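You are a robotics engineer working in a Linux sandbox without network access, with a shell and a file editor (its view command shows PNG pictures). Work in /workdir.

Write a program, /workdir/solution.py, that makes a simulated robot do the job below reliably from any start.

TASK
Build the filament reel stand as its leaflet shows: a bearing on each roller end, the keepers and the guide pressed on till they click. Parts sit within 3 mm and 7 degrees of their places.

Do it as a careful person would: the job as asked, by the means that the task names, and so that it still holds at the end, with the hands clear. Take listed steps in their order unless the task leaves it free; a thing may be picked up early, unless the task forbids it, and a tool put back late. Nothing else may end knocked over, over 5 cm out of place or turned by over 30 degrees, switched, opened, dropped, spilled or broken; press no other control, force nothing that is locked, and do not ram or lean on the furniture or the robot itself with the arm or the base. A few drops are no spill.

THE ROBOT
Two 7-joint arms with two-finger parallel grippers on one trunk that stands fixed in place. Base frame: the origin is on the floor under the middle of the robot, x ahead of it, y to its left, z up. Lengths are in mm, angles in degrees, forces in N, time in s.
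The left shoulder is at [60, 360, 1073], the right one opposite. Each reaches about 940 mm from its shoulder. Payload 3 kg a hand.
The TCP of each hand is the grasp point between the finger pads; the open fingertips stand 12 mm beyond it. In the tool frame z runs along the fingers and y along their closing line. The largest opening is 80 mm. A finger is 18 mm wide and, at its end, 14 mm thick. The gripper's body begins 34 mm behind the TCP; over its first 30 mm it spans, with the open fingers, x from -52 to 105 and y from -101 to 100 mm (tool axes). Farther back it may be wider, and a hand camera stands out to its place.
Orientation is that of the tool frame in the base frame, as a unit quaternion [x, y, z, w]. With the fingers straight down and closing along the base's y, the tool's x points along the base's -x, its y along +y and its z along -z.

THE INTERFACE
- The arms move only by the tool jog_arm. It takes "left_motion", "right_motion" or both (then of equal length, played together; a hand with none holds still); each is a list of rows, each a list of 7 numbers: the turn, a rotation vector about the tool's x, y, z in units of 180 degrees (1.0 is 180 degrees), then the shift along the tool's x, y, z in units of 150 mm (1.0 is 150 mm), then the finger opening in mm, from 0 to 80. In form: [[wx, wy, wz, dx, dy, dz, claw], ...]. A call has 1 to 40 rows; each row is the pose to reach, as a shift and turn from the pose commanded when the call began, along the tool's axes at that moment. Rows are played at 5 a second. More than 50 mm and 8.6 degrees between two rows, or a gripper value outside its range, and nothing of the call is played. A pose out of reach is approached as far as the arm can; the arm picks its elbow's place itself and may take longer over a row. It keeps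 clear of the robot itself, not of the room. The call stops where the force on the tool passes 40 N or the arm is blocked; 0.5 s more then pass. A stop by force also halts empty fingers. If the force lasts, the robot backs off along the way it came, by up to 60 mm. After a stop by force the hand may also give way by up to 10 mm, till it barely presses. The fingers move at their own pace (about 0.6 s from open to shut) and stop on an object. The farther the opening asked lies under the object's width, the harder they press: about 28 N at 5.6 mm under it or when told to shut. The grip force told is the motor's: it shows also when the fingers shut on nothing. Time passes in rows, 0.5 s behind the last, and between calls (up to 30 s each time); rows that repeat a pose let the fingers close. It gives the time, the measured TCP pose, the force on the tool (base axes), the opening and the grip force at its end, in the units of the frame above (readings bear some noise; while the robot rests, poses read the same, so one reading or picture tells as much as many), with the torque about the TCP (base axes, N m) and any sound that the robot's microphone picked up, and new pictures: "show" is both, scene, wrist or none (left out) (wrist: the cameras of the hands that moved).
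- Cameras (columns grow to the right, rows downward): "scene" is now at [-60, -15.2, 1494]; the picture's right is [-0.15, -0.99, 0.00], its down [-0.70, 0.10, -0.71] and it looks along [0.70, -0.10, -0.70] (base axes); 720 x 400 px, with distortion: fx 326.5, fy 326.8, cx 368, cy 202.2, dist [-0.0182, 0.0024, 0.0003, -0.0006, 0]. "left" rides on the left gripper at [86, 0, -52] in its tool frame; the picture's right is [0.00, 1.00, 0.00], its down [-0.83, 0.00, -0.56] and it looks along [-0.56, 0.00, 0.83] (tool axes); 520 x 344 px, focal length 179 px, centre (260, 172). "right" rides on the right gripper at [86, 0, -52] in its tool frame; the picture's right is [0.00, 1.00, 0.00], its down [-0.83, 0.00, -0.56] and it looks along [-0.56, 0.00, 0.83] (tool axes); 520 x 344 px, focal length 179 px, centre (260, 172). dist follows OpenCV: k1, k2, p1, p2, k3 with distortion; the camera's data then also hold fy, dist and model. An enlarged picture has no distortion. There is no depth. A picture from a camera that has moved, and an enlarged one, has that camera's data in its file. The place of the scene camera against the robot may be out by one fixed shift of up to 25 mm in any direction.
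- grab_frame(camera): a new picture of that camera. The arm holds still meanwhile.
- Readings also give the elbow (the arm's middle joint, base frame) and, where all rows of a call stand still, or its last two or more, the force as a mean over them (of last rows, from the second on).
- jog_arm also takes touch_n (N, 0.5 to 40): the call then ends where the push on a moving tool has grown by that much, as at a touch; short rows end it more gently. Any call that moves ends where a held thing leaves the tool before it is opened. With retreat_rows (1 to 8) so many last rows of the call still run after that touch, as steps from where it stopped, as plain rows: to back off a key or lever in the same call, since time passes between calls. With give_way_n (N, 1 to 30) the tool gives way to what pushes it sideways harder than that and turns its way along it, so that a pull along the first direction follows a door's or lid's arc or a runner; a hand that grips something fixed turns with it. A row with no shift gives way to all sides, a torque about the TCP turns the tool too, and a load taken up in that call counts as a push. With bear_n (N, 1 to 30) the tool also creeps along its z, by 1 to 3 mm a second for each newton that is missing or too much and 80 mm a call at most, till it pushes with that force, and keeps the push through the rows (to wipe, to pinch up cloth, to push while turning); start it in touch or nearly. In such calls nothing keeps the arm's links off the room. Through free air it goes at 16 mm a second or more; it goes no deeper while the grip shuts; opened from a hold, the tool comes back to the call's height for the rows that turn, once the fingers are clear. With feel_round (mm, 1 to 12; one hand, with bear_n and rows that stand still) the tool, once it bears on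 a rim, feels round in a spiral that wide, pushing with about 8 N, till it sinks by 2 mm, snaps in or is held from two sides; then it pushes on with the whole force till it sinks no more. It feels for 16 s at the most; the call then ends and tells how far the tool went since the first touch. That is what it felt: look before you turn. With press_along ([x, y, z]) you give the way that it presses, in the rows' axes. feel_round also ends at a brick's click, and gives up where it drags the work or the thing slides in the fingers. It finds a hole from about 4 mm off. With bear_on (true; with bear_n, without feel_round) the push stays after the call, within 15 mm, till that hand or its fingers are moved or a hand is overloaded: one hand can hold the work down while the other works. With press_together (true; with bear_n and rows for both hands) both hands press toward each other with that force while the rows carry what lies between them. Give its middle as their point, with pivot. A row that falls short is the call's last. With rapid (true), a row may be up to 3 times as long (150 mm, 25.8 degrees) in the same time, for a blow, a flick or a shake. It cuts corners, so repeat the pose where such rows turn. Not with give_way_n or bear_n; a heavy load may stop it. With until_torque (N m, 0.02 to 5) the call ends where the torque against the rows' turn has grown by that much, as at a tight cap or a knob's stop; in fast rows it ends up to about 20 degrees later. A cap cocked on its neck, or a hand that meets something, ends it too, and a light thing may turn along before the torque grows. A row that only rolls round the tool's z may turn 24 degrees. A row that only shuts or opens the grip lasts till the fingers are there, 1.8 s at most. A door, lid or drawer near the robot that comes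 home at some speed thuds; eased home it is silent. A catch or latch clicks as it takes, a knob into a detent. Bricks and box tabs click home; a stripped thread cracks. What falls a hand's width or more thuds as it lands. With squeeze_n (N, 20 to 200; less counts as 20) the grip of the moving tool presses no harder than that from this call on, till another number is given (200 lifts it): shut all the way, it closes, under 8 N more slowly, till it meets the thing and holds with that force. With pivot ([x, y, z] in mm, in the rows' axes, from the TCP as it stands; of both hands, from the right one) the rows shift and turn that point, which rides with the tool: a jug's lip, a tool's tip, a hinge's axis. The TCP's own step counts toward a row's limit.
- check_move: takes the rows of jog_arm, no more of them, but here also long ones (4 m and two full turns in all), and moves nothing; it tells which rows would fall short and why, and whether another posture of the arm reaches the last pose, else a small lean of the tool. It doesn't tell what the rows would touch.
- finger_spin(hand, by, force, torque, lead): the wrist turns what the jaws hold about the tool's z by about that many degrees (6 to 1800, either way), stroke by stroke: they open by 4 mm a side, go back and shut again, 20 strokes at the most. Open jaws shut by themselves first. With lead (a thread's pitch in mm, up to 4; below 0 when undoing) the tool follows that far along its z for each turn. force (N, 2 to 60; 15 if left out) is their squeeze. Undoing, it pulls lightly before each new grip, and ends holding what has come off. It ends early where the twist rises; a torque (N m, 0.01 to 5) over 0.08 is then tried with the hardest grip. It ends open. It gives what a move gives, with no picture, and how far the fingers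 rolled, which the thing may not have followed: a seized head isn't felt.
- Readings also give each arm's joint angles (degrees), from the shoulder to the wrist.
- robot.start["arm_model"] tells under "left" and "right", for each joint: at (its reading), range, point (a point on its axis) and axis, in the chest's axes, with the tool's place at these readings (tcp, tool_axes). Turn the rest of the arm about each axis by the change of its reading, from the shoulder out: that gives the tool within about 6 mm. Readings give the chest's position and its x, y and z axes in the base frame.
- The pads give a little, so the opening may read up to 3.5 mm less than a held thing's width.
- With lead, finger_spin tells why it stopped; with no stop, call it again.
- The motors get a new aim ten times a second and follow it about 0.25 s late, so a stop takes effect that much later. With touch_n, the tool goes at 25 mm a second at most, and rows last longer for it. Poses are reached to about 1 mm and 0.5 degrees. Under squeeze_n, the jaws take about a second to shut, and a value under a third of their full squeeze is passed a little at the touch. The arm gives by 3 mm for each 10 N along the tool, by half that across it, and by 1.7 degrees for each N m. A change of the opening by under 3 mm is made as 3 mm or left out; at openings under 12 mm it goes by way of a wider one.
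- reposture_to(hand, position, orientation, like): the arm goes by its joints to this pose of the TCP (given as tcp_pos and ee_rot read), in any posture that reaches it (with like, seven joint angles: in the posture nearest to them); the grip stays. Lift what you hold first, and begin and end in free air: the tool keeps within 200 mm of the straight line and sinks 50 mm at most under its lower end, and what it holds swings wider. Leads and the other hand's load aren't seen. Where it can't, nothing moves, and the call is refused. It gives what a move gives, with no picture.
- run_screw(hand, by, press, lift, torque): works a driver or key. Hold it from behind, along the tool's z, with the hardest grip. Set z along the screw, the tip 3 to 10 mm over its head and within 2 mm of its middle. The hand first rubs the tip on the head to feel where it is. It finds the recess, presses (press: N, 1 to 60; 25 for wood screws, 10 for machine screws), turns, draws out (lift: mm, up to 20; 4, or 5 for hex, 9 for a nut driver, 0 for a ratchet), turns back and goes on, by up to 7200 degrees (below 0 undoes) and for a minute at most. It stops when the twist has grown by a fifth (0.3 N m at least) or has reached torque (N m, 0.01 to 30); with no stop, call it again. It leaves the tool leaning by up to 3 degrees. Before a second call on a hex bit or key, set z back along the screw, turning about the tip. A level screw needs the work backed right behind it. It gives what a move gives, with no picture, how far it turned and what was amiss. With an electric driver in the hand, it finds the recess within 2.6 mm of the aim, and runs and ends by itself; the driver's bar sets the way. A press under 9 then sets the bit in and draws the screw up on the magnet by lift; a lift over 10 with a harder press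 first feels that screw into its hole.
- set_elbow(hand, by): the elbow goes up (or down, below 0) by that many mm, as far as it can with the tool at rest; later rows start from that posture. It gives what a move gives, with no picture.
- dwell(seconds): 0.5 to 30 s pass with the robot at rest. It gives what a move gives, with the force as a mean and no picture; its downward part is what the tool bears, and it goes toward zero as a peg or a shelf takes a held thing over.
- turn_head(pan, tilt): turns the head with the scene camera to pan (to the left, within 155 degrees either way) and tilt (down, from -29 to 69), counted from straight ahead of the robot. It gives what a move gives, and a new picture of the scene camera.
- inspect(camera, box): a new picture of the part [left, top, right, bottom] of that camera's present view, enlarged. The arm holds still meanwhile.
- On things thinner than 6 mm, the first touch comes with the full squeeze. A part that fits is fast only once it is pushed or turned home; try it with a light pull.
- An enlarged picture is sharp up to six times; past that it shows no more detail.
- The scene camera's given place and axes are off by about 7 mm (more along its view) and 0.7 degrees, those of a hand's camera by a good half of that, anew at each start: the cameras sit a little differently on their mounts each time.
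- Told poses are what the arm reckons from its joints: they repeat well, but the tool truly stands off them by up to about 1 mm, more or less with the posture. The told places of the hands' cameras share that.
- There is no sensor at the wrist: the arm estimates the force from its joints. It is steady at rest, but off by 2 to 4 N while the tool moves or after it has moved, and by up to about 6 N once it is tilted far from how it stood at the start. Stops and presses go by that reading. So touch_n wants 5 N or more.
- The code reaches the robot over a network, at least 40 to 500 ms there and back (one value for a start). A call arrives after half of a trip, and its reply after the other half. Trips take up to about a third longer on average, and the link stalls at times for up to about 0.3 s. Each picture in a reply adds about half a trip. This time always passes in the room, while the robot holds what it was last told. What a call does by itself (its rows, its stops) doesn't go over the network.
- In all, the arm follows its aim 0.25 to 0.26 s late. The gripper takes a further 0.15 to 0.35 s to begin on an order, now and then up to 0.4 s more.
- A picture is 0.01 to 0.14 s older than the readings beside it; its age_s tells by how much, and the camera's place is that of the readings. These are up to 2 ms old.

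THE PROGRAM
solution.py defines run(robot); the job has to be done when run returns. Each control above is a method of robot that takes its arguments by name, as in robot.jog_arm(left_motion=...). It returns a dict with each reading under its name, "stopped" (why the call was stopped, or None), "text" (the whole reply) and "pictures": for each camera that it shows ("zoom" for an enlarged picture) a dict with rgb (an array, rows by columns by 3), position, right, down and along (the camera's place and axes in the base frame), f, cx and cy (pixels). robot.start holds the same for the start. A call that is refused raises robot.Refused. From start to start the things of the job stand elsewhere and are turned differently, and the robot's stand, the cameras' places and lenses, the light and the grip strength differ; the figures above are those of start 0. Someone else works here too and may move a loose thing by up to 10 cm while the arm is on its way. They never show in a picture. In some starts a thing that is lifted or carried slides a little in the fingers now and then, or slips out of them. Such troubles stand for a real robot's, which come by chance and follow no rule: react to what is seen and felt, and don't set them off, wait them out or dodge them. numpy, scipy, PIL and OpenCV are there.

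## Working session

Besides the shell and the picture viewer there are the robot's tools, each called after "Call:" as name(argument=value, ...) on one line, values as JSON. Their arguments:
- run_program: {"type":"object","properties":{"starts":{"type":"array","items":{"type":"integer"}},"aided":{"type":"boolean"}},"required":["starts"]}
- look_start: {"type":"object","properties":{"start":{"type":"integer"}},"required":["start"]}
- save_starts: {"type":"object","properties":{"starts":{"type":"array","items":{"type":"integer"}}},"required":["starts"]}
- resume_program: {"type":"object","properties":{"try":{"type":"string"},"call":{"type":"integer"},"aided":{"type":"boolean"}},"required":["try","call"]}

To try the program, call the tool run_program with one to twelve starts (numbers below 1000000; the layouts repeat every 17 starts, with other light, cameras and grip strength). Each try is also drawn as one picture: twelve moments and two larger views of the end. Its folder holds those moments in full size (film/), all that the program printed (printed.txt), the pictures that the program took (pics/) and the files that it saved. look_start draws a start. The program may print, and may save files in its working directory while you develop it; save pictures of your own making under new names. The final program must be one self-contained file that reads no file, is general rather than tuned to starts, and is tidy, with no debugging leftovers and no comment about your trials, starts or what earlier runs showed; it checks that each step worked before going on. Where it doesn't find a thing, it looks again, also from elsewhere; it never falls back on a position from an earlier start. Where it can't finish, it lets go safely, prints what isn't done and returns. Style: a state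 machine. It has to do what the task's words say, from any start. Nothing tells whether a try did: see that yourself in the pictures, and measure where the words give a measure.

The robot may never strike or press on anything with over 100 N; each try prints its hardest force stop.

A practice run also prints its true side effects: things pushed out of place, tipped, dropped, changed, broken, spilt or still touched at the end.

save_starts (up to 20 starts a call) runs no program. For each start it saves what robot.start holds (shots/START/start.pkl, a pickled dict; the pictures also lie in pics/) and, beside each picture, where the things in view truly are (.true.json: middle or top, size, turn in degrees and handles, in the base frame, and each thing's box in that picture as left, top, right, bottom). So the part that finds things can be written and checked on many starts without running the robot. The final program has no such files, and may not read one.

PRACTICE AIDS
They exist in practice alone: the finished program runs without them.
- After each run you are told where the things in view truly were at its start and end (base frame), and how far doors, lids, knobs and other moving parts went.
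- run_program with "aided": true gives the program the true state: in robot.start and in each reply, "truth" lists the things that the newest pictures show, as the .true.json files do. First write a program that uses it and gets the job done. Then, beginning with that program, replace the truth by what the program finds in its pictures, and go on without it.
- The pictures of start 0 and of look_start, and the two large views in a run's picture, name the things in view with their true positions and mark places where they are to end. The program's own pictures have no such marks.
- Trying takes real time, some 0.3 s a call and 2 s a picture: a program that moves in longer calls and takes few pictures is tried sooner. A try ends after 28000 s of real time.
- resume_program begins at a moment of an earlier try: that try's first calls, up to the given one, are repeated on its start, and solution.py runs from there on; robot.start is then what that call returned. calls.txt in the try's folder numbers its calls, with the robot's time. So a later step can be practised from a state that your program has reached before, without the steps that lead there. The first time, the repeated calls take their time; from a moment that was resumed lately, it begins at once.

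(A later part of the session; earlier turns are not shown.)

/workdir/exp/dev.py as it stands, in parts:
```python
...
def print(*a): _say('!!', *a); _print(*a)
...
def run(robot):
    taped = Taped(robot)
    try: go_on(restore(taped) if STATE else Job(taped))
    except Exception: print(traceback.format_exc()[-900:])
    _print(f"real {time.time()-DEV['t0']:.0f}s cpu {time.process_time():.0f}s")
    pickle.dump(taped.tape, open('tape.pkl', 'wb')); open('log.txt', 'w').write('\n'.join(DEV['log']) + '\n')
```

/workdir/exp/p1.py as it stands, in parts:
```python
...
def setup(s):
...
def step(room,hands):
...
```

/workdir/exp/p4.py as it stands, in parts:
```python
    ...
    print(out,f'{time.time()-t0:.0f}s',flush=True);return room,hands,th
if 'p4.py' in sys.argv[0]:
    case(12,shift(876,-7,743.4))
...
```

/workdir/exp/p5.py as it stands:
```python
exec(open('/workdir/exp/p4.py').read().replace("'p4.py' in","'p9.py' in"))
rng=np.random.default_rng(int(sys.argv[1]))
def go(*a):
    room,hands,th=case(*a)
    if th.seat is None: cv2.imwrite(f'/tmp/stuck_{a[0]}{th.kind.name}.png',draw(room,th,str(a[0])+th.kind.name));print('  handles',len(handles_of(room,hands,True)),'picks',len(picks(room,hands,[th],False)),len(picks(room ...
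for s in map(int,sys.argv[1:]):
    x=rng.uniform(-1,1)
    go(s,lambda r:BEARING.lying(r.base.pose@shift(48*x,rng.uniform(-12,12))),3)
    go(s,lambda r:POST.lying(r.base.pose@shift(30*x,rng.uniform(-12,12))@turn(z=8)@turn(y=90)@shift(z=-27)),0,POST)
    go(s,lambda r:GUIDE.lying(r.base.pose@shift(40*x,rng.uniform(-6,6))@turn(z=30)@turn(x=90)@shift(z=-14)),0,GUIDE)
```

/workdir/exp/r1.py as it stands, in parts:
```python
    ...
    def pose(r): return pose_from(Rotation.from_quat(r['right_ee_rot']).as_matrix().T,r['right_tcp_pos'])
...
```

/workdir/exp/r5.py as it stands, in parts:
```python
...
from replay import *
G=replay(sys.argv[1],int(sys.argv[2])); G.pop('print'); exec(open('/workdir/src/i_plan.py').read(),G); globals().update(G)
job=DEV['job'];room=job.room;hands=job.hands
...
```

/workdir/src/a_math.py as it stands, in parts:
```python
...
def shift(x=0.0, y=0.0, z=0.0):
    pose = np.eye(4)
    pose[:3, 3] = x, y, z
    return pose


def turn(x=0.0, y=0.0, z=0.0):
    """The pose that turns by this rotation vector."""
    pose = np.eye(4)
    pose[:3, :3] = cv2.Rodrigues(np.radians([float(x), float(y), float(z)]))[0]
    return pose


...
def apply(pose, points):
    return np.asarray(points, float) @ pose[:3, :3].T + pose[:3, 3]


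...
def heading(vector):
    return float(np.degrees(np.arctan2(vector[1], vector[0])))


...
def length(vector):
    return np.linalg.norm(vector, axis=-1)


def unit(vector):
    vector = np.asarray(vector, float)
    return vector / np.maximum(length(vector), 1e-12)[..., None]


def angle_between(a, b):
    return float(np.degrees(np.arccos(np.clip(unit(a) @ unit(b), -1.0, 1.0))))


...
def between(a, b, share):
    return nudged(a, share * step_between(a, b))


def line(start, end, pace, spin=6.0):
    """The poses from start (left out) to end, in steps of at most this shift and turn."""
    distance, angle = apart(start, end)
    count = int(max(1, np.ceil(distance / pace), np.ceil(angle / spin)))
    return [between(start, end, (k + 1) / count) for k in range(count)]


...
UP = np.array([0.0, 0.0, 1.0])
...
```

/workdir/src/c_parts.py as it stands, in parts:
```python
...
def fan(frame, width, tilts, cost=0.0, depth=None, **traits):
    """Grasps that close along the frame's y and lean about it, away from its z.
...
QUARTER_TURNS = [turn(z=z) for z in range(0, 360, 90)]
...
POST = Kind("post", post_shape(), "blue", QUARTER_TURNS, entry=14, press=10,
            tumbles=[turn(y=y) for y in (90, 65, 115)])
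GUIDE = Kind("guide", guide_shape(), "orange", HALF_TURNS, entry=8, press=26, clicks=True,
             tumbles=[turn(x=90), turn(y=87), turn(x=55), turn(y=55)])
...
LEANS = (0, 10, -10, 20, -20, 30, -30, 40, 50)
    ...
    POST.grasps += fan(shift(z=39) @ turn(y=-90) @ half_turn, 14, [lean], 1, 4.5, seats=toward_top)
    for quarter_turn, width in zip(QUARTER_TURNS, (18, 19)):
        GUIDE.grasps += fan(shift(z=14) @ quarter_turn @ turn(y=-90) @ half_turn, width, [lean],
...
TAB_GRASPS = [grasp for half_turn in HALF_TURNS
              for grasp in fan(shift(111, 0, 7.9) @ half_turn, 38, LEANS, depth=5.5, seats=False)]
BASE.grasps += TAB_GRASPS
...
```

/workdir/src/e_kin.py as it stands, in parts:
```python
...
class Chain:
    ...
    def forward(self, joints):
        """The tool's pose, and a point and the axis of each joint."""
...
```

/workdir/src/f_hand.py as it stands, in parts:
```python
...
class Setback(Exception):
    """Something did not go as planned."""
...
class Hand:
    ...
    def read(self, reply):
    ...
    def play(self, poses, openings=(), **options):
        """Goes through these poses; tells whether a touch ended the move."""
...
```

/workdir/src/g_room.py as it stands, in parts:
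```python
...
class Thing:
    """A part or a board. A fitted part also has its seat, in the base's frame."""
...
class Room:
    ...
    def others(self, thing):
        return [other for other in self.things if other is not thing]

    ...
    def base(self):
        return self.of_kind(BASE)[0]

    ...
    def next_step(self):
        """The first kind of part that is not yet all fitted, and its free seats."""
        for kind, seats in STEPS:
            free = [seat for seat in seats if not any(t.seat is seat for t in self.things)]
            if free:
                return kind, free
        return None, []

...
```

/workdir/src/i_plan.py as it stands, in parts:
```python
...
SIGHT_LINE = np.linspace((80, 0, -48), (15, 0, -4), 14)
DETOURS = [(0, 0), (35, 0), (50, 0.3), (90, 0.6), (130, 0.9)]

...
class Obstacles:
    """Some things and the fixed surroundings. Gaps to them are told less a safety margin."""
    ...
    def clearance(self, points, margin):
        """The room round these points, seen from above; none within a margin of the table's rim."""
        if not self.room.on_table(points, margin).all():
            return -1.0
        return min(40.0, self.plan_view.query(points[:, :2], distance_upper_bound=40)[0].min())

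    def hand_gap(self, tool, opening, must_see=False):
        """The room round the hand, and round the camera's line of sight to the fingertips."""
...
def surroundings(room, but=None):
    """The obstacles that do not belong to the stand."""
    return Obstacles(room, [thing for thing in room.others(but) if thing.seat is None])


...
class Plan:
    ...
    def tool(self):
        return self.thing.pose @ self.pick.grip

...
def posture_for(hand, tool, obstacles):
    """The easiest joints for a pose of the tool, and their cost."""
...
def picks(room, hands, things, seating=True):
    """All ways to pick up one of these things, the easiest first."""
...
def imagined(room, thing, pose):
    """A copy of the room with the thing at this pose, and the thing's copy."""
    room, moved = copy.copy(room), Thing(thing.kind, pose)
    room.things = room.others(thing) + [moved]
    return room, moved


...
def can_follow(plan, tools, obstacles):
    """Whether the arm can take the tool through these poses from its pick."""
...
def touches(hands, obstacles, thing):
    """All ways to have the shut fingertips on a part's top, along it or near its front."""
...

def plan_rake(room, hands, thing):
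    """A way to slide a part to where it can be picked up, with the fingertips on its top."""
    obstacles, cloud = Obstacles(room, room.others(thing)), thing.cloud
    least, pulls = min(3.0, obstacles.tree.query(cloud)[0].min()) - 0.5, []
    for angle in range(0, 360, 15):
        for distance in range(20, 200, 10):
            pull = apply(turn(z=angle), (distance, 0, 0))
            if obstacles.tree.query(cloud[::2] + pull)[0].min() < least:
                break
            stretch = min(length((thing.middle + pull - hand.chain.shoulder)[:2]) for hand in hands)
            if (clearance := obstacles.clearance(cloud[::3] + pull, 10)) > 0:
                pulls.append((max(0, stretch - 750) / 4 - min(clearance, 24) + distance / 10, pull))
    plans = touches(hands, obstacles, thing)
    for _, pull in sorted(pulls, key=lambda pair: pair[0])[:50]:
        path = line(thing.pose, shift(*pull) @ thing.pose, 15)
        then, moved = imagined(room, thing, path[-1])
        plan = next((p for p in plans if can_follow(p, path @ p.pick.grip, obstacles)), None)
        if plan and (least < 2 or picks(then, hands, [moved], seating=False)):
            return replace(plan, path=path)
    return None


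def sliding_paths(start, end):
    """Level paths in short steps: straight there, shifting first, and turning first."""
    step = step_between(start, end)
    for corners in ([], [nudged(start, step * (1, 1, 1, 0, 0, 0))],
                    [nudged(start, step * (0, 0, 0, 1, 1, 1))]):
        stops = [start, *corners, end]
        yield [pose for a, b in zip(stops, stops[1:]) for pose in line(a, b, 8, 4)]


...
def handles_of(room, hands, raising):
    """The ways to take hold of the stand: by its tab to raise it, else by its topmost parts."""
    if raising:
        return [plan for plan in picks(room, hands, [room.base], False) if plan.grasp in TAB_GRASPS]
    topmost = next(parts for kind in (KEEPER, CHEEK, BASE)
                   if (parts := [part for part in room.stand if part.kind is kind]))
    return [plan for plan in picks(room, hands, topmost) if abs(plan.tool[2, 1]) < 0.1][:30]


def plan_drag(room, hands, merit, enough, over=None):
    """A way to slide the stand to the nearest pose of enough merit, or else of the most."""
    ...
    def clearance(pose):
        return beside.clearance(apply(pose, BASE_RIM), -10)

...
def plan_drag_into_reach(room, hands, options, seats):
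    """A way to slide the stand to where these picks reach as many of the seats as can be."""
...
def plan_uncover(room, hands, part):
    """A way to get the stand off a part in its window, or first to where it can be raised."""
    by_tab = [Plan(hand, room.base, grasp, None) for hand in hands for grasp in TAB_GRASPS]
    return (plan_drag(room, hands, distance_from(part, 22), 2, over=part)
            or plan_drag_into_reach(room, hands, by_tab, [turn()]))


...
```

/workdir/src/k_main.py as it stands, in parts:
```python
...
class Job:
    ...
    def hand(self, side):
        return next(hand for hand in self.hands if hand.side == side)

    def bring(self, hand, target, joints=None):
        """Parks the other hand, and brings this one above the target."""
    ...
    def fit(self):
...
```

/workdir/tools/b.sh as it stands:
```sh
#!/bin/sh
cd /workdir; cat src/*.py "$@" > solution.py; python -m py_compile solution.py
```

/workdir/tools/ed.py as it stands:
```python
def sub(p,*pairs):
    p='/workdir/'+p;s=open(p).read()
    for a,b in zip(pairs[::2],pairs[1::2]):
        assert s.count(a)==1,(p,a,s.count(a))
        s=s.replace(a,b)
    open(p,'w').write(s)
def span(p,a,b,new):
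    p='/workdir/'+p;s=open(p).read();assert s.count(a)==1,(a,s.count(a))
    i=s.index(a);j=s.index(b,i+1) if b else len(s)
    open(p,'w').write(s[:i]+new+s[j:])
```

View /workdir/view/a.png

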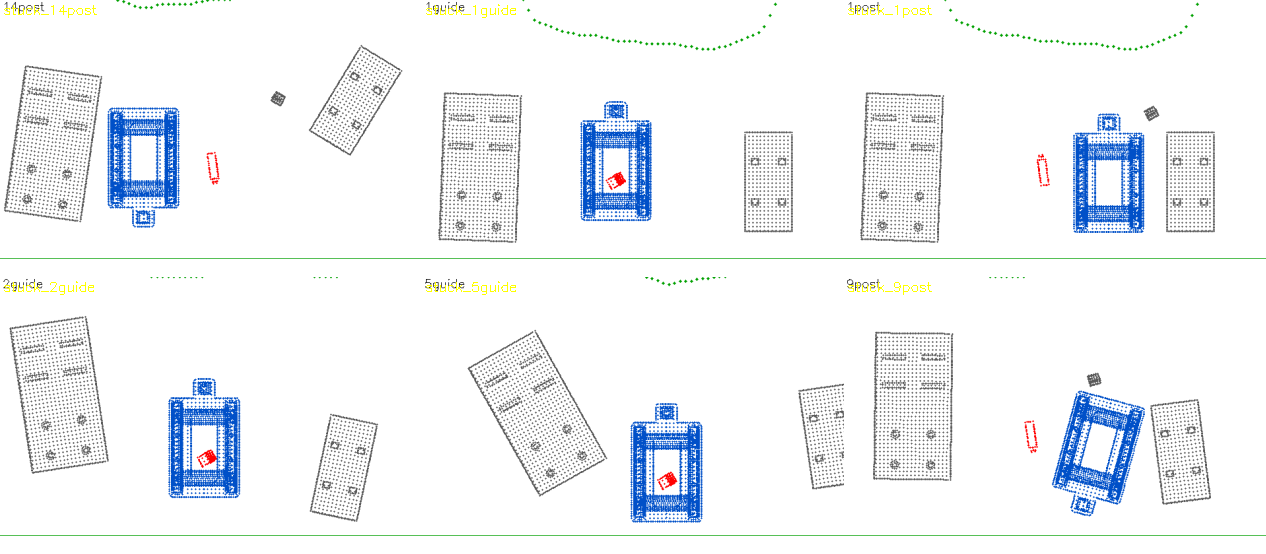

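```bash
cd /workdir; python - <<'E'
import sys; sys.path.insert(0,'tools')
from ed import *
span('src/i_plan.py','def plan_rake','def sliding_paths','''def free_pulls(hands, obstacles, thing, least):
    """The level shifts that keep a part this far from other things, the most promising first."""
    cloud, pulls = thing.cloud, []
    for angle in range(0, 360, 15):
        for distance in range(10, 200, 10):
            pull = apply(turn(z=angle), (distance, 0, 0))
            if obstacles.tree.query(cloud[::2] + pull)[0].min() < least:
                break
            stretch = min(length((thing.middle + pull - hand.chain.shoulder)[:2]) for hand in hands)
            if distance in PULLS and (clearance := obstacles.clearance(cloud[::3] + pull, 10)) > 0:
                pulls.append((max(0, stretch - 750) / 4 - min(clearance, 24) + distance / 10, pull))
    return [pull for _, pull in sorted(pulls, key=lambda pair: pair[0])]


def plan_rake(room, hands, thing):
    """A way to slide a part to where it can be picked up, with the fingertips on its top."""
    obstacles = Obstacles(room, room.others(thing))
    least = min(3.0, obstacles.tree.query(thing.cloud)[0].min()) - 0.5
    plans = touches(hands, obstacles, thing)
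    for pull in free_pulls(hands, obstacles, thing, least) if plans else []:
        path = line(thing.pose, shift(*pull) @ thing.pose, 15)
        then, moved = imagined(room, thing, between(thing.pose, path[-1], 0.85))
        if least < 2 or picks(then, hands, [moved], seating=False):
            for plan in plans:
                if can_follow(plan, path @ plan.pick.grip, obstacles):
                    return replace(plan, path=path)
    return None


''')
sub('src/i_plan.py','''DETOURS =''','''PULLS = (20, 30, 50, 70, 90, 120, 150, 190)
DETOURS =''')
sub('src/c_parts.py','''    for quarter_turn, width in zip(QUARTER_TURNS, (18, 19)):''','''    POST.grasps += fan(shift(z=27) @ turn(x=90) @ half_turn, 54, [lean], 4, 4.5, seats=False)
    for quarter_turn, width in zip(QUARTER_TURNS, (18, 19)):''')
E
cat > /tmp/c.py <<'E'
exec(open('/workdir/exp/p4.py').read().replace("'p4.py' in","'p9.py' in"))
room,hands=setup(2)
while room.next_step()[0] is not GUIDE: step(room,hands)
own=Obstacles(room,room.stand,False);oth=Obstacles(room,room.others(room.base),False)
for g in TAB_GRASPS: print(g.pose[:3,2],g.pose[2,0].round(1),round(own.hand_gap(room.base.pose@g.pose,49),1),round(oth.hand_gap(room.base.pose@g.pose,49),1),round(oth.hand_gap(shift(z=20)@room.base.pose@g.pose,49),1))
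around=surroundings(room)
for yaw in range(60,301,30):
    P=shift(680,-100,740)@turn(z=yaw)
    print(yaw,[(round(around.hand_gap(P@g.pose,40),1),[round(float(posture_for(h,P@g.pose,around)[1]),1) for h in hands]) for g in TAB_GRASPS if own.hand_gap(room.base.pose@g.pose,49)>0])
E
python /tmp/c.py | sed 's/np.float64//g'
```

```text
[ 0.  0. -1.] -0.0 -3.5 -3.5 2.9
[-0.17  0.   -0.98] 0.2 -3.5 -3.5 5.0
[ 0.17  0.   -0.98] -0.2 -3.5 -3.5 3.2
[-0.34  0.   -0.94] 0.3 -3.5 -3.5 7.4
[ 0.34  0.   -0.94] -0.3 -3.5 -3.5 1.1
[-0.5   0.   -0.87] 0.5 -3.5 -3.5 10.0
[ 0.5   0.   -0.87] -0.5 -3.5 -3.5 -3.5
[-0.64  0.   -0.77] 0.6 1.1 1.1 12.8
[-0.77  0.   -0.64] 0.8 -3.1 -3.1 15.4
[-0.  0. -1.] -0.0 -3.5 -3.5 2.9
[ 0.17 -0.   -0.98] 0.2 -3.5 -3.5 3.2
[-0.17  0.   -0.98] -0.2 -3.5 -3.5 5.0
[ 0.34 -0.   -0.94] 0.3 -3.5 -3.5 1.1
[-0.34  0.   -0.94] -0.3 -3.5 -3.5 7.4
[ 0.5  -0.   -0.87] 0.5 -3.5 -3.5 -3.5
[-0.5   0.   -0.87] -0.5 -3.5 -3.5 10.0
[ 0.64 -0.   -0.77] 0.6 -3.5 -3.5 -3.5
[ 0.77 -0.   -0.64] 0.8 -3.1 -3.1 -3.5
60 [((6.3), [inf, inf])]
90 [((-2.0), [inf, 0.0])]
120 [((6.4), [0.0, 0.0])]
150 [((6.4), [0.0, 0.0])]
180 [((6.4), [0.0, 0.0])]
210 [((6.4), [0.5, 0.0])]
240 [((6.4), [0.0, inf])]
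270 [((6.4), [0.0, inf])]
300 [((6.4), [0.0, inf])]
```

```bash
cd /workdir; python - <<'E'
import sys; sys.path.insert(0,'tools')
from ed import *
sub('src/c_parts.py','''fan(shift(111, 0, 7.9) @ half_turn, 38, LEANS, depth=5.5, seats=False)]''','''fan(shift(110, 0, 22) @ half_turn, 21.5, LEANS, depth=8, seats=False)]''')
sub('src/i_plan.py','''    return [plan for plan in picks(room, hands, topmost) if abs(plan.tool[2, 1]) < 0.1][:30]
''','''    return [plan for plan in picks(room, hands, topmost) if abs(plan.tool[2, 1]) < 0.1][:45]
''')
E
rm -f /tmp/stuck_*
(timeout 570 python exp/p5.py 1 5 9 13 3 4 > /tmp/o1 2>&1 & timeout 570 python exp/p5.py 2 7 15 14 8 16 >/tmp/o2 2>&1; wait; cat /tmp/o1 /tmp/o2 | sed -E 's/ +/ /g; s/back.0://; s/\[[^]]*\]//')
```

```text
1   LIFT[ 0 -108 0] DRAG[-44 36 -15] beR50/6 10s
1   LIFT[ -22 -126 0] SETR40/9[630 -70 747] SETR30/6[670 -95 767] poR0/0 7s
1   RAKER0/1[-19 -5] STUCK guide 36s
 handles 0 picks 0 0 touch 10
5   LIFT[ 22 -126 0] DRAG[-22 36 0] beR50/6 11s
5   LIFT[ -22 -126 0] SETR40/8[ 670 -145 747] SETR30/6[ 670 -170 767] poR0/0 6s
5   STUCK guide 28s
 handles 0 picks 0 0 touch 13
9   LIFT[ -22 -108 0] beL50/5 6s
9   LIFT[ -22 -126 -15] SETR0/6[630 -45 747] poL30/6 2s
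9   LIFT[ 22 -126 0] guL40/6 1s
13   LIFT[ 88 -126 -15] DRAG[ 0 54 15] beR50/6 11s
13   LIFT[ 22 -126 -15] SETR10/6[670 5 747] poL30/9 2s
13   LIFT[ 22 -126 -15] guL40/6 1s
3   LIFT[ 0 -126 0] DRAG[ 0 0 -15] beR50/6 10s
3   LIFT[ 66 -108 0] SETR0/5[670 -70 747] poL30/5 2s
3   LIFT[ 44 -126 0] guL40/5 1s
4   LIFT[ -24 -138 -64] DRAG[-22 36 -30] beR50/6 10s
4   LIFT[ 0 -126 0] SETL0/5[670 -20 747] poL30/5 2s
4   LIFT[ 0 -144 0] guL40/5 1s
2   LIFT[ -39 -137 -73] DRAG[88 18 15] beR50/6 11s
2   LIFT[110 72 -75] SETR0/2[ 670 -170 747] SETR30/5[ 670 -120 767] poR10/1 10s
2   STUCK guide 19s
 handles 0 picks 0 0 touch 8
7   LIFT[ 22 -126 0] beL50/5 5s
7   LIFT[ 0 -126 0] SETR40/9[630 -70 747] SETR30/6[670 -95 767] poR0/0 6s
7   RAKER0/1[-19 5] DRAG[ 0 -18 -60] LIFT[ 154 90 -120] guR40/6 30s
15   LIFT[ -5 -133 5] beR50/8 5s
15   LIFT[ 44 126 0] SETR40/8[ 670 -145 747] poL30/6 2s
15   LIFT[ 66 126 0] SETR30/5[ 670 -195 749] guR40/5 2s
14   LIFT[ 0 126 0] DRAG[ 0 -18 30] beR50/7 11s
14   LIFT[ 22 126 0] SETR40/9[ 630 -145 747] poL30/6 2s
14   LIFT[ 22 126 0] SETR20/4[ 670 -145 749] guR40/6 2s
8   LIFT[ -1 110 -11] DRAG[ 66 -54 -180] beR50/6 10s
8   LIFT[ -1 -124 -11] SETR0/5[670 -45 747] poL30/6 2s
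8   LIFT[109 74 -11] RAKER0/0[-13 48] guL40/7 6s
16   LIFT[ 0 -126 0] beR50/8 5s
16   LIFT[ 22 108 0] SETR40/9[ 630 -170 747] poL30/6 2s
16   LIFT[ 44 126 -15] SETR40/7[ 670 -170 749] guR40/5 2s
```

```bash
cd /workdir; python - <<'E'
import sys; sys.path.insert(0,'tools')
from ed import *
sub('src/i_plan.py','''            or plan_drag_into_reach(room, hands, by_tab, [turn()]))
''','''            or plan_drag(room, hands, lambda pose: abs(heading(pose[:3, 0])) // 44, 3)
            or plan_drag_into_reach(room, hands, by_tab, [turn()]))
''')
E
cat > exp/t5.py <<'E'

def go_on(job):
    rng = np.random.default_rng(int(abs(job.hands[0].pose[:3, 3].sum()) * 1000 + job.hands[0].lens.rgb.sum()))
    todo = TODO(rng); fit = job.fit
    def release(hand, way, text):
        thing = hand.load.thing; hand.load = None; thing.lost = True; hand.opening = 50.0
        hand.play([shift(*way * k) @ hand.aim for k in (1, 2, 3, 4)]); hand.play([hand.aim] * 5)
        raise Setback(f'(test drop {thing.kind.name} {text})')
    def fit_():
        plan = job.plan; hand = plan.hand; own = todo.get(plan.thing.kind.name)
        d = own.pop(0) if own and not hand.load.tries else None
        if d == 'window':
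            k = plan.thing.kind; T = hand.aim.copy()
            if k is POST: T = T @ turn(y=-35 if angle_between(T[:3, 2], -UP) > 25 else 35)
            T = shift(*(apply(job.room.base.pose, (rng.uniform(-15, 15), rng.uniform(-8, 8), 0)) - Thing(k, T @ hand.load.hold).middle)[:2]) @ T
            job.bring(hand, T); release(hand, np.zeros(3), d)
        if d:
            swing = hand.swing
            def swing_(target, joints, *a):
                del hand.swing
                q = hand.joints + d * (joints - hand.joints); T = hand.chain.forward(q)[0]
                swing(T, q); release(hand, unit((target - T)[:3, 3] * (1, 1, 0)) * rng.uniform(2, 16), round(d, 2))
            hand.swing = swing_
        return fit()
    fit_.__name__ = 'fit'; job.fit = fit_
    job.run()
def TODO(rng):
    s = lambda: rng.uniform(0.1, 0.95)
    return {'bearing': [s(), None, s(), None, 'window' if rng.random() < .5 else s()], 'post': ['window'] * (rng.random() < .5), 'guide': ['window'] * (rng.random() < .5)}
E
sed -i 's/(rng.random() < .5), /int(rng.random() < .5), /; s/\* (rng.random() < .5)}/* int(rng.random() < .5)}/' exp/t5.py; tail -2 exp/t5.py
timeout 300 python exp/p5.py 2 5 | grep -A1 749; tools/b.sh exp/dev.py exp/t5.py
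```

```text
    s = lambda: rng.uniform(0.1, 0.95)
    return {'bearing': [s(), None, s(), None, 'window' if rng.random() < .5 else s()], 'post': ['window'] * int(rng.random() < .5), 'guide': ['window'] * int(rng.random() < .5)}
2 [ 657. -119.  749.] back+0: STUCK guide 24s
  handles 0 picks 0 0 touch 8
--
5 [ 640. -191.  749.] back+0: RAKER0/1[-19   5] DRAG[  0 -18 -60] LIFT[ -22 -126   60] SETR10/2[ 670 -145  749] guR30/6 50s
```

Call:
run_program(starts=[152,153,154,155,156,157,158,159,160,161])

```text
start 152: the program ran to its end; ended at 847 s after 425 calls; force stops 0; side effects: none; picture: runs/050_start152/film.png
truly, at the start (base frame, mm): reel stand base middle [672.0, -109.0, 751.0], turned 118.0 degrees; side cheek middle [857.0, -114.0, 764.0], turned -96.0 degrees; side cheek middle [653.0, -258.0, 764.0], turned 0.0 degrees; reel roller middle [767.0, 168.0, 770.0], turned -104.0 degrees; black-sealed bearing middle [604.0, 205.0, 761.0], turned -104.0 degrees; black-sealed bearing middle [589.0, 143.0, 761.0], turned -104.0 degrees; reel roller middle [750.0, 100.0, 770.0], turned -104.0 degrees; black-sealed bearing middle [657.0, 192.0, 761.0], turned -104.0 degrees; black-sealed bearing middle [642.0, 130.0, 761.0], turned -104.0 degrees; guide post middle [850.0, -358.0, 767.0], turned 4.0 degrees; bearing keeper middle [664.0, -346.0, 761.0], turned 12.0 degrees; bearing keeper middle [675.0, -393.0, 761.0], turned 12.0 degrees; filament guide middle [906.0, -317.0, 754.0], turned 97.0 degrees; keeper board middle [670.0, -371.0, 750.0], turned -78.0 degrees; roller parts board middle [698.0, 149.0, 752.0], turned -104.0 degrees
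truly, at the end (base frame, mm): reel stand base middle [681.0, -203.0, 751.0], turned 180.0 degrees; side cheek middle [698.0, -154.0, 772.0], turned 0.0 degrees; side cheek middle [697.0, -251.0, 771.0], turned 180.0 degrees; reel roller middle [753.0, -202.0, 774.0], turned 180.0 degrees; black-sealed bearing middle [608.0, -26.0, 751.0], turned 10.0 degrees; black-sealed bearing middle [752.0, -253.0, 773.0], turned 0.0 degrees; reel roller middle [643.0, -201.0, 774.0], turned 180.0 degrees; black-sealed bearing middle [643.0, -151.0, 773.0], turned -3.0 degrees; black-sealed bearing middle [642.0, -253.0, 773.0], turned 180.0 degrees; guide post middle [850.0, -358.0, 767.0], turned 4.0 degrees; bearing keeper middle [664.0, -346.0, 761.0], turned 12.0 degrees; bearing keeper middle [675.0, -393.0, 761.0], turned 12.0 degrees; filament guide middle [906.0, -317.0, 754.0], turned 97.0 degrees
Setback: (test drop bearing 0.89)
Setback: (test drop bearing 0.93)
Setback: (test drop bearing window)
Setback: no bearing is found that can be fitted
Setback: no bearing is found that can be fitted
Setback: no bearing is found that can be fitted
Not done, still to be fitted: 1 x bearing, 2 x keeper, 1 x post, 1 x guide
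real 1158s cpu 98s

start 153: the program ran to its end; ended at 1972 s after 1110 calls; force stops 0; side effects: none; picture: runs/050_start153/film.png
truly, at the start (base frame, mm): reel stand base middle [635.0, -92.0, 751.0], turned 112.0 degrees; side cheek middle [799.0, -99.0, 764.0], turned -104.0 degrees; side cheek middle [652.0, -251.0, 764.0], turned -7.0 degrees; reel roller middle [790.0, 222.0, 770.0], turned -63.0 degrees; black-sealed bearing middle [642.0, 144.0, 761.0], turned -63.0 degrees; black-sealed bearing middle [671.0, 87.0, 761.0], turned -63.0 degrees; reel roller middle [822.0, 159.0, 770.0], turned -63.0 degrees; black-sealed bearing middle [692.0, 169.0, 761.0], turned -63.0 degrees; black-sealed bearing middle [720.0, 112.0, 761.0], turned -63.0 degrees; guide post middle [851.0, -266.0, 767.0], turned -145.0 degrees; bearing keeper middle [651.0, -324.0, 761.0], turned -10.0 degrees; bearing keeper middle [643.0, -371.0, 761.0], turned -10.0 degrees; filament guide middle [771.0, -399.0, 754.0], turned 51.0 degrees; keeper board middle [647.0, -349.0, 750.0], turned -100.0 degrees; roller parts board middle [751.0, 163.0, 752.0], turned -63.0 degrees
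truly, at the end (base frame, mm): reel stand base middle [777.0, -74.0, 751.0], turned -60.0 degrees; side cheek middle [727.0, -84.0, 771.0], turned 120.0 degrees; side cheek middle [810.0, -35.0, 772.0], turned -60.0 degrees; reel roller middle [797.0, -106.0, 774.0], turned 120.0 degrees; black-sealed bearing middle [753.0, -132.0, 773.0], turned -59.0 degrees; black-sealed bearing middle [840.0, -81.0, 773.0], turned -60.0 degrees; reel roller middle [741.0, -11.0, 774.0], turned 120.0 degrees; black-sealed bearing middle [697.0, -37.0, 773.0], turned 120.0 degrees; black-sealed bearing middle [784.0, 14.0, 773.0], turned -58.0 degrees; guide post middle [822.0, -151.0, 775.0], turned -150.0 degrees; bearing keeper middle [725.0, -85.0, 789.0], turned 120.0 degrees; bearing keeper middle [811.0, -34.0, 789.0], turned -60.0 degrees; filament guide middle [822.0, -151.0, 808.0], turned 120.0 degrees
Setback: (test drop bearing 0.82)
Setback: (test drop bearing 0.53)
Setback: (test drop bearing window)
Setback: the fingers did not close well on the base
Setback: the fingers met something on their way down
Setback: the fingers met something on their way down
Setback: the fingers met something on their way down
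Setback: the fingers met something on their way down
The stand is built.
real 2755s cpu 275s

start 154: the program ran to its end; ended at 1797 s after 1219 calls; force stops 0; side effects: roller bearing11 on the floor; picture: runs/050_start154/film.png
truly, at the start (base frame, mm): reel stand base middle [703.0, -63.0, 751.0], turned 94.0 degrees; side cheek middle [833.0, -103.0, 764.0], turned -89.0 degrees; side cheek middle [634.0, -271.0, 764.0], turned -10.0 degrees; reel roller middle [745.0, 179.0, 770.0], turned -92.0 degrees; black-sealed bearing middle [578.0, 182.0, 761.0], turned -92.0 degrees; black-sealed bearing middle [575.0, 118.0, 761.0], turned -92.0 degrees; reel roller middle [742.0, 109.0, 770.0], turned -92.0 degrees; black-sealed bearing middle [633.0, 180.0, 761.0], turned -92.0 degrees; black-sealed bearing middle [630.0, 116.0, 761.0], turned -92.0 degrees; guide post middle [774.0, -379.0, 767.0], turned 164.0 degrees; bearing keeper middle [656.0, -343.0, 761.0], turned 0.0 degrees; bearing keeper middle [655.0, -391.0, 761.0], turned 0.0 degrees; filament guide middle [778.0, -298.0, 754.0], turned -61.0 degrees; roller parts board middle [681.0, 146.0, 752.0], turned -92.0 degrees; sun gear middle [827.0, 408.0, 780.0], turned -90.0 degrees; keeper board middle [656.0, -368.0, 750.0], turned -90.0 degrees
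truly, at the end (base frame, mm): reel stand base middle [652.0, -147.0, 751.0], turned 178.0 degrees; side cheek middle [671.0, -100.0, 771.0], turned -2.0 degrees; side cheek middle [666.0, -196.0, 771.0], turned 178.0 degrees; reel roller middle [724.0, -149.0, 774.0], turned -3.0 degrees; black-sealed bearing middle [611.0, -197.0, 773.0], turned 177.0 degrees; black-sealed bearing middle [721.0, -201.0, 773.0], turned 178.0 degrees; reel roller middle [614.0, -145.0, 774.0], turned 178.0 degrees; black-sealed bearing middle [616.0, -95.0, 773.0], turned 178.0 degrees; black-sealed bearing middle [237.0, -37.0, 3.0], turned -96.0 degrees; guide post middle [774.0, -379.0, 767.0], turned 164.0 degrees; bearing keeper middle [656.0, -343.0, 761.0], turned 0.0 degrees; bearing keeper middle [655.0, -391.0, 761.0], turned 0.0 degrees; filament guide middle [778.0, -298.0, 754.0], turned -61.0 degrees
Setback: (test drop bearing 0.75)
Setback: (test drop bearing 0.51)
Setback: no bearing is found that can be fitted
Setback: no bearing is found that can be fitted
Setback: (test drop bearing 0.16)
Setback: no bearing is found that can be fitted
Setback: no bearing is found that can be fitted
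Setback: no bearing is found that can be fitted
Setback: no bearing is found that can be fitted
Setback: no bearing is found that can be fitted
Not done, still to be fitted: 1 x bearing, 2 x keeper, 1 x post, 1 x guide
real 2237s cpu 230s

start 155: the program ran to its end; ended at 1167 s after 756 calls; force stops 0; side effects: none; picture: runs/050_start155/film.png
truly, at the start (base frame, mm): reel stand base middle [702.0, -88.0, 751.0], turned 58.0 degrees; side cheek middle [873.0, -123.0, 764.0], turned -107.0 degrees; side cheek middle [671.0, -256.0, 764.0], turned 4.0 degrees; reel roller middle [826.0, 189.0, 770.0], turned -81.0 degrees; black-sealed bearing middle [661.0, 160.0, 761.0], turned -81.0 degrees; black-sealed bearing middle [671.0, 97.0, 761.0], turned -81.0 degrees; reel roller middle [837.0, 119.0, 770.0], turned -81.0 degrees; black-sealed bearing middle [716.0, 169.0, 761.0], turned -81.0 degrees; black-sealed bearing middle [725.0, 105.0, 761.0], turned -81.0 degrees; guide post middle [567.0, -45.0, 767.0], turned 179.0 degrees; bearing keeper middle [645.0, -338.0, 761.0], turned -12.0 degrees; bearing keeper middle [635.0, -385.0, 761.0], turned -12.0 degrees; filament guide middle [767.0, -338.0, 754.0], turned 28.0 degrees; keeper board middle [640.0, -363.0, 750.0], turned -102.0 degrees; roller parts board middle [770.0, 145.0, 752.0], turned -81.0 degrees; sun gear middle [827.0, 408.0, 780.0], turned -90.0 degrees
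truly, at the end (base frame, mm): reel stand base middle [660.0, -60.0, 751.0], turned -180.0 degrees; side cheek middle [677.0, -12.0, 771.0], turned 0.0 degrees; side cheek middle [677.0, -108.0, 771.0], turned -180.0 degrees; reel roller middle [622.0, -61.0, 774.0], turned 0.0 degrees; black-sealed bearing middle [622.0, -9.0, 773.0], turned 0.0 degrees; black-sealed bearing middle [732.0, -9.0, 773.0], turned 0.0 degrees; reel roller middle [732.0, -59.0, 774.0], turned 0.0 degrees; black-sealed bearing middle [622.0, -111.0, 773.0], turned 1.0 degrees; black-sealed bearing middle [732.0, -110.0, 773.0], turned -180.0 degrees; guide post middle [571.0, -60.0, 775.0], turned 0.0 degrees; bearing keeper middle [677.0, -10.0, 789.0], turned 0.0 degrees; bearing keeper middle [677.0, -110.0, 789.0], turned -180.0 degrees; filament guide middle [571.0, -60.0, 808.0], turned 0.0 degrees
Setback: (test drop bearing 0.91)
Setback: (test drop bearing 0.13)
Setback: (test drop bearing window)
Setback: (test drop post window)
Setback: the post does not go home
Setback: the post does not go home
Setback: (test drop guide window)
The stand is built.
real 1751s cpu 105s

start 156: the program ran to its end; ended at 1305 s after 667 calls; force stops 0; side effects: none; picture: runs/050_start156/film.png
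truly, at the start (base frame, mm): reel stand base middle [654.0, -179.0, 751.0], turned -54.0 degrees; side cheek middle [878.0, -158.0, 764.0], turned -112.0 degrees; side cheek middle [622.0, -348.0, 764.0], turned 16.0 degrees; reel roller middle [755.0, 90.0, 770.0], turned -93.0 degrees; black-sealed bearing middle [588.0, 95.0, 761.0], turned -93.0 degrees; black-sealed bearing middle [585.0, 31.0, 761.0], turned -93.0 degrees; reel roller middle [752.0, 20.0, 770.0], turned -93.0 degrees; black-sealed bearing middle [643.0, 92.0, 761.0], turned -93.0 degrees; black-sealed bearing middle [640.0, 28.0, 761.0], turned -93.0 degrees; guide post middle [866.0, -287.0, 767.0], turned 113.0 degrees; bearing keeper middle [680.0, -425.0, 761.0], turned 7.0 degrees; bearing keeper middle [685.0, -472.0, 761.0], turned 7.0 degrees; filament guide middle [815.0, -522.0, 754.0], turned -115.0 degrees; roller parts board middle [691.0, 58.0, 752.0], turned -93.0 degrees; keeper board middle [683.0, -450.0, 750.0], turned -83.0 degrees; sun gear middle [827.0, 308.0, 780.0], turned -90.0 degrees
truly, at the end (base frame, mm): reel stand base middle [724.0, -295.0, 751.0], turned -180.0 degrees; side cheek middle [741.0, -343.0, 772.0], turned -180.0 degrees; side cheek middle [741.0, -247.0, 771.0], turned 0.0 degrees; reel roller middle [686.0, -297.0, 774.0], turned 0.0 degrees; black-sealed bearing middle [796.0, -244.0, 773.0], turned 1.0 degrees; black-sealed bearing middle [796.0, -346.0, 773.0], turned -180.0 degrees; reel roller middle [796.0, -296.0, 774.0], turned -180.0 degrees; black-sealed bearing middle [686.0, -245.0, 773.0], turned -179.0 degrees; black-sealed bearing middle [686.0, -347.0, 773.0], turned 0.0 degrees; guide post middle [635.0, -296.0, 775.0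], turned -180.0 degrees; bearing keeper middle [741.0, -345.0, 789.0], turned -180.0 degrees; bearing keeper middle [741.0, -245.0, 789.0], turned 0.0 degrees; filament guide middle [635.0, -296.0, 808.0], turned -180.0 degrees
Setback: (test drop bearing 0.35)
Setback: (test drop bearing 0.15)
Setback: (test drop bearing 0.51)
Setback: the fingers did not close well on the keeper
Setback: (test drop guide window)
The stand is built.
real 1680s cpu 88s

start 157: the program ran to its end; ended at 1040 s after 646 calls; force stops 0; side effects: none; picture: runs/050_start157/film.png
truly, at the start (base frame, mm): reel stand base middle [670.0, -64.0, 751.0], turned -116.0 degrees; side cheek middle [877.0, -93.0, 764.0], turned -109.0 degrees; side cheek middle [753.0, -285.0, 764.0], turned -2.0 degrees; reel roller middle [813.0, 196.0, 770.0], turned -88.0 degrees; black-sealed bearing middle [646.0, 188.0, 761.0], turned -88.0 degrees; black-sealed bearing middle [648.0, 124.0, 761.0], turned -88.0 degrees; reel roller middle [815.0, 126.0, 770.0], turned -88.0 degrees; black-sealed bearing middle [701.0, 190.0, 761.0], turned -88.0 degrees; black-sealed bearing middle [703.0, 126.0, 761.0], turned -88.0 degrees; guide post middle [779.0, -249.0, 767.0], turned 125.0 degrees; bearing keeper middle [689.0, -367.0, 761.0], turned 18.0 degrees; bearing keeper middle [703.0, -413.0, 761.0], turned 18.0 degrees; filament guide middle [898.0, -272.0, 754.0], turned 20.0 degrees; keeper board middle [696.0, -392.0, 750.0], turned -72.0 degrees; roller parts board middle [752.0, 159.0, 752.0], turned -88.0 degrees; sun gear middle [827.0, 408.0, 780.0], turned -90.0 degrees
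truly, at the end (base frame, mm): reel stand base middle [747.0, -203.0, 751.0], turned -180.0 degrees; side cheek middle [765.0, -251.0, 771.0], turned -180.0 degrees; side cheek middle [764.0, -155.0, 771.0], turned 0.0 degrees; reel roller middle [820.0, -203.0, 774.0], turned -180.0 degrees; black-sealed bearing middle [820.0, -253.0, 774.0], turned 0.0 degrees; black-sealed bearing middle [819.0, -151.0, 773.0], turned -180.0 degrees; reel roller middle [710.0, -204.0, 774.0], turned -180.0 degrees; black-sealed bearing middle [710.0, -254.0, 773.0], turned 0.0 degrees; black-sealed bearing middle [709.0, -152.0, 773.0], turned 0.0 degrees; guide post middle [658.0, -203.0, 775.0], turned -180.0 degrees; bearing keeper middle [765.0, -253.0, 789.0], turned -180.0 degrees; bearing keeper middle [764.0, -153.0, 789.0], turned 0.0 degrees; filament guide middle [658.0, -203.0, 808.0], turned 0.0 degrees
Setback: (test drop bearing 0.49)
Setback: the bearing does not sit in its place
Setback: (test drop bearing 0.69)
Setback: (test drop bearing 0.19)
Setback: the fingers did not close well on the bearing
Setback: the keeper does not go home
Setback: the right arm has no posture for its goal
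Setback: (test drop guide window)
The stand is built.
real 1448s cpu 75s

start 158: the program ran to its end; ended at 1000 s after 699 calls; force stops 0; side effects: roller bearing00 on the floor; picture: runs/050_start158/film.png
truly, at the start (base frame, mm): reel stand base middle [655.0, -211.0, 751.0], turned 104.0 degrees; side cheek middle [870.0, -236.0, 764.0], turned -110.0 degrees; side cheek middle [713.0, -382.0, 764.0], turned -10.0 degrees; reel roller middle [774.0, 105.0, 770.0], turned -61.0 degrees; black-sealed bearing middle [630.0, 21.0, 761.0], turned -61.0 degrees; black-sealed bearing middle [661.0, -35.0, 761.0], turned -61.0 degrees; reel roller middle [808.0, 44.0, 770.0], turned -61.0 degrees; black-sealed bearing middle [678.0, 48.0, 761.0], turned -61.0 degrees; black-sealed bearing middle [709.0, -8.0, 761.0], turned -61.0 degrees; guide post middle [826.0, -124.0, 767.0], turned 134.0 degrees; bearing keeper middle [692.0, -451.0, 761.0], turned 8.0 degrees; bearing keeper middle [699.0, -499.0, 761.0], turned 8.0 degrees; filament guide middle [770.0, -143.0, 754.0], turned -78.0 degrees; keeper board middle [696.0, -477.0, 750.0], turned -82.0 degrees; sun gear middle [827.0, 308.0, 780.0], turned -90.0 degrees; roller parts board middle [737.0, 44.0, 752.0], turned -61.0 degrees
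truly, at the end (base frame, mm): reel stand base middle [803.0, -326.0, 751.0], turned 15.0 degrees; side cheek middle [799.0, -377.0, 772.0], turned -165.0 degrees; side cheek middle [774.0, -285.0, 771.0], turned 15.0 degrees; reel roller middle [840.0, -318.0, 774.0], turned -165.0 degrees; black-sealed bearing middle [189.0, -277.0, 3.0], turned 139.0 degrees; black-sealed bearing middle [826.0, -268.0, 773.0], turned 15.0 degrees; reel roller middle [733.0, -346.0, 774.0], turned -165.0 degrees; black-sealed bearing middle [720.0, -297.0, 773.0], turned 15.0 degrees; black-sealed bearing middle [659.0, -240.0, 751.0], turned 87.0 degrees; guide post middle [826.0, -124.0, 767.0], turned 134.0 degrees; bearing keeper middle [692.0, -451.0, 761.0], turned 8.0 degrees; bearing keeper middle [699.0, -499.0, 761.0], turned 8.0 degrees; filament guide middle [770.0, -143.0, 754.0], turned -78.0 degrees
Setback: (test drop bearing 0.79)
Setback: (test drop bearing 0.78)
Setback: no bearing is found that can be fitted
Setback: no bearing is found that can be fitted
Setback: no bearing is found that can be fitted
Not done, still to be fitted: 2 x bearing, 2 x keeper, 1 x post, 1 x guide
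real 1249s cpu 113s

start 159: the program ran to its end; ended at 650 s after 360 calls; force stops 0; side effects: none; picture: runs/050_start159/film.png
truly, at the start (base frame, mm): reel stand base middle [656.0, -101.0, 751.0], turned 168.0 degrees; side cheek middle [826.0, -116.0, 764.0], turned -78.0 degrees; side cheek middle [639.0, -262.0, 764.0], turned 0.0 degrees; reel roller middle [732.0, 180.0, 770.0], turned -64.0 degrees; black-sealed bearing middle [584.0, 103.0, 761.0], turned -64.0 degrees; black-sealed bearing middle [613.0, 46.0, 761.0], turned -64.0 degrees; reel roller middle [764.0, 118.0, 770.0], turned -64.0 degrees; black-sealed bearing middle [634.0, 127.0, 761.0], turned -64.0 degrees; black-sealed bearing middle [662.0, 70.0, 761.0], turned -64.0 degrees; guide post middle [696.0, -454.0, 767.0], turned -97.0 degrees; bearing keeper middle [772.0, -329.0, 761.0], turned -14.0 degrees; bearing keeper middle [760.0, -376.0, 761.0], turned -14.0 degrees; filament guide middle [805.0, -234.0, 754.0], turned -14.0 degrees; roller parts board middle [693.0, 121.0, 752.0], turned -64.0 degrees; keeper board middle [766.0, -354.0, 750.0], turned -104.0 degrees; sun gear middle [827.0, 408.0, 780.0], turned -90.0 degrees
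truly, at the end (base frame, mm): reel stand base middle [660.0, -203.0, 751.0], turned 180.0 degrees; side cheek middle [678.0, -155.0, 771.0], turned -1.0 degrees; side cheek middle [677.0, -251.0, 771.0], turned 180.0 degrees; reel roller middle [732.0, -204.0, 774.0], turned 0.0 degrees; black-sealed bearing middle [941.0, -157.0, 743.0], turned -30.0 degrees; black-sealed bearing middle [623.0, -152.0, 773.0], turned 0.0 degrees; reel roller middle [623.0, -203.0, 774.0], turned 180.0 degrees; black-sealed bearing middle [634.0, -21.0, 751.0], turned 178.0 degrees; black-sealed bearing middle [622.0, -254.0, 773.0], turned 180.0 degrees; guide post middle [696.0, -454.0, 767.0], turned -97.0 degrees; bearing keeper middle [772.0, -329.0, 761.0], turned -14.0 degrees; bearing keeper middle [760.0, -376.0, 761.0], turned -14.0 degrees; filament guide middle [805.0, -234.0, 754.0], turned -14.0 degrees
Setback: (test drop bearing 0.33)
Setback: (test drop bearing 0.94)
Setback: no bearing is found that can be fitted
Setback: no bearing is found that can be fitted
Setback: no bearing is found that can be fitted
Not done, still to be fitted: 2 x bearing, 2 x keeper, 1 x post, 1 x guide
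real 877s cpu 103s

start 160: the program ran to its end; ended at 834 s after 546 calls; force stops 0; side effects: none; picture: runs/050_start160/film.png
truly, at the start (base frame, mm): reel stand base middle [677.0, -79.0, 751.0], turned -50.0 degrees; side cheek middle [859.0, -158.0, 764.0], turned -79.0 degrees; side cheek middle [725.0, -272.0, 764.0], turned -5.0 degrees; reel roller middle [755.0, 178.0, 770.0], turned -97.0 degrees; black-sealed bearing middle [588.0, 195.0, 761.0], turned -97.0 degrees; black-sealed bearing middle [581.0, 131.0, 761.0], turned -97.0 degrees; reel roller middle [746.0, 108.0, 770.0], turned -97.0 degrees; black-sealed bearing middle [643.0, 188.0, 761.0], turned -97.0 degrees; black-sealed bearing middle [635.0, 125.0, 761.0], turned -97.0 degrees; guide post middle [874.0, -391.0, 767.0], turned -108.0 degrees; bearing keeper middle [677.0, -326.0, 761.0], turned -5.0 degrees; bearing keeper middle [673.0, -374.0, 761.0], turned -5.0 degrees; filament guide middle [783.0, -492.0, 754.0], turned 72.0 degrees; keeper board middle [675.0, -352.0, 750.0], turned -95.0 degrees; roller parts board middle [689.0, 150.0, 752.0], turned -97.0 degrees; sun gear middle [827.0, 408.0, 780.0], turned -90.0 degrees
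truly, at the end (base frame, mm): reel stand base middle [681.0, -77.0, 751.0], turned -179.0 degrees; side cheek middle [699.0, -125.0, 771.0], turned -179.0 degrees; side cheek middle [697.0, -28.0, 772.0], turned 1.0 degrees; reel roller middle [643.0, -77.0, 774.0], turned -179.0 degrees; black-sealed bearing middle [620.0, -77.0, 751.0], turned -112.0 degrees; black-sealed bearing middle [754.0, -126.0, 773.0], turned -179.0 degrees; reel roller middle [753.0, -74.0, 774.0], turned -179.0 degrees; black-sealed bearing middle [752.0, -24.0, 773.0], turned -177.0 degrees; black-sealed bearing middle [642.0, -27.0, 773.0], turned 3.0 degrees; guide post middle [874.0, -391.0, 767.0], turned -108.0 degrees; bearing keeper middle [677.0, -326.0, 761.0], turned -5.0 degrees; bearing keeper middle [673.0, -374.0, 761.0], turned -5.0 degrees; filament guide middle [783.0, -492.0, 754.0], turned 72.0 degrees
Setback: (test drop bearing 0.21)
Setback: (test drop bearing 0.44)
Setback: (test drop bearing 0.35)
Setback: no bearing is found that can be fitted
Setback: no bearing is found that can be fitted
Setback: no bearing is found that can be fitted
Not done, still to be fitted: 1 x bearing, 2 x keeper, 1 x post, 1 x guide
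real 1051s cpu 69s

start 161: the program ran to its end; ended at 1298 s after 817 calls; force stops 0; side effects: none; picture: runs/050_start161/film.png
truly, at the start (base frame, mm): reel stand base middle [660.0, -119.0, 751.0], turned -169.0 degrees; side cheek middle [829.0, -80.0, 764.0], turned -69.0 degrees; side cheek middle [724.0, -261.0, 764.0], turned -18.0 degrees; reel roller middle [747.0, 179.0, 770.0], turned -91.0 degrees; black-sealed bearing middle [580.0, 179.0, 761.0], turned -91.0 degrees; black-sealed bearing middle [579.0, 115.0, 761.0], turned -91.0 degrees; reel roller middle [746.0, 109.0, 770.0], turned -91.0 degrees; black-sealed bearing middle [635.0, 178.0, 761.0], turned -91.0 degrees; black-sealed bearing middle [634.0, 114.0, 761.0], turned -91.0 degrees; guide post middle [862.0, -247.0, 767.0], turned -151.0 degrees; bearing keeper middle [767.0, -352.0, 761.0], turned 2.0 degrees; bearing keeper middle [768.0, -400.0, 761.0], turned 2.0 degrees; filament guide middle [836.0, -292.0, 754.0], turned -153.0 degrees; roller parts board middle [685.0, 145.0, 752.0], turned -91.0 degrees
truly, at the end (base frame, mm): reel stand base middle [660.0, -24.0, 751.0], turned 179.0 degrees; side cheek middle [678.0, 24.0, 771.0], turned -1.0 degrees; side cheek middle [677.0, -73.0, 772.0], turned 179.0 degrees; reel roller middle [733.0, -26.0, 774.0], turned 179.0 degrees; black-sealed bearing middle [733.0, 25.0, 774.0], turned -1.0 degrees; black-sealed bearing middle [732.0, -76.0, 773.0], turned 179.0 degrees; reel roller middle [622.0, -25.0, 774.0], turned 179.0 degrees; black-sealed bearing middle [623.0, 26.0, 774.0], turned 179.0 degrees; black-sealed bearing middle [622.0, -75.0, 774.0], turned -179.0 degrees; guide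 post middle [571.0, -23.0, 775.0], turned 89.0 degrees; bearing keeper middle [676.0, -74.0, 789.0], turned 179.0 degrees; bearing keeper middle [678.0, 25.0, 789.0], turned -1.0 degrees; filament guide middle [571.0, -23.0, 808.0], turned 179.0 degrees
Setback: the cheek left the right hand
Setback: (test drop bearing 0.26)
Setback: (test drop bearing 0.94)
Setback: (test drop bearing 0.37)
Setback: the fingers did not close well on the bearing
Setback: the bearing left the right hand
Setback: (test drop post window)
Setback: the base has slid in the right hand
Setback: the post does not go home
Setback: the post does not go home
Setback: the post does not go home
Setback: the post does not go home
The stand is built.
real 1783s cpu 112s
```

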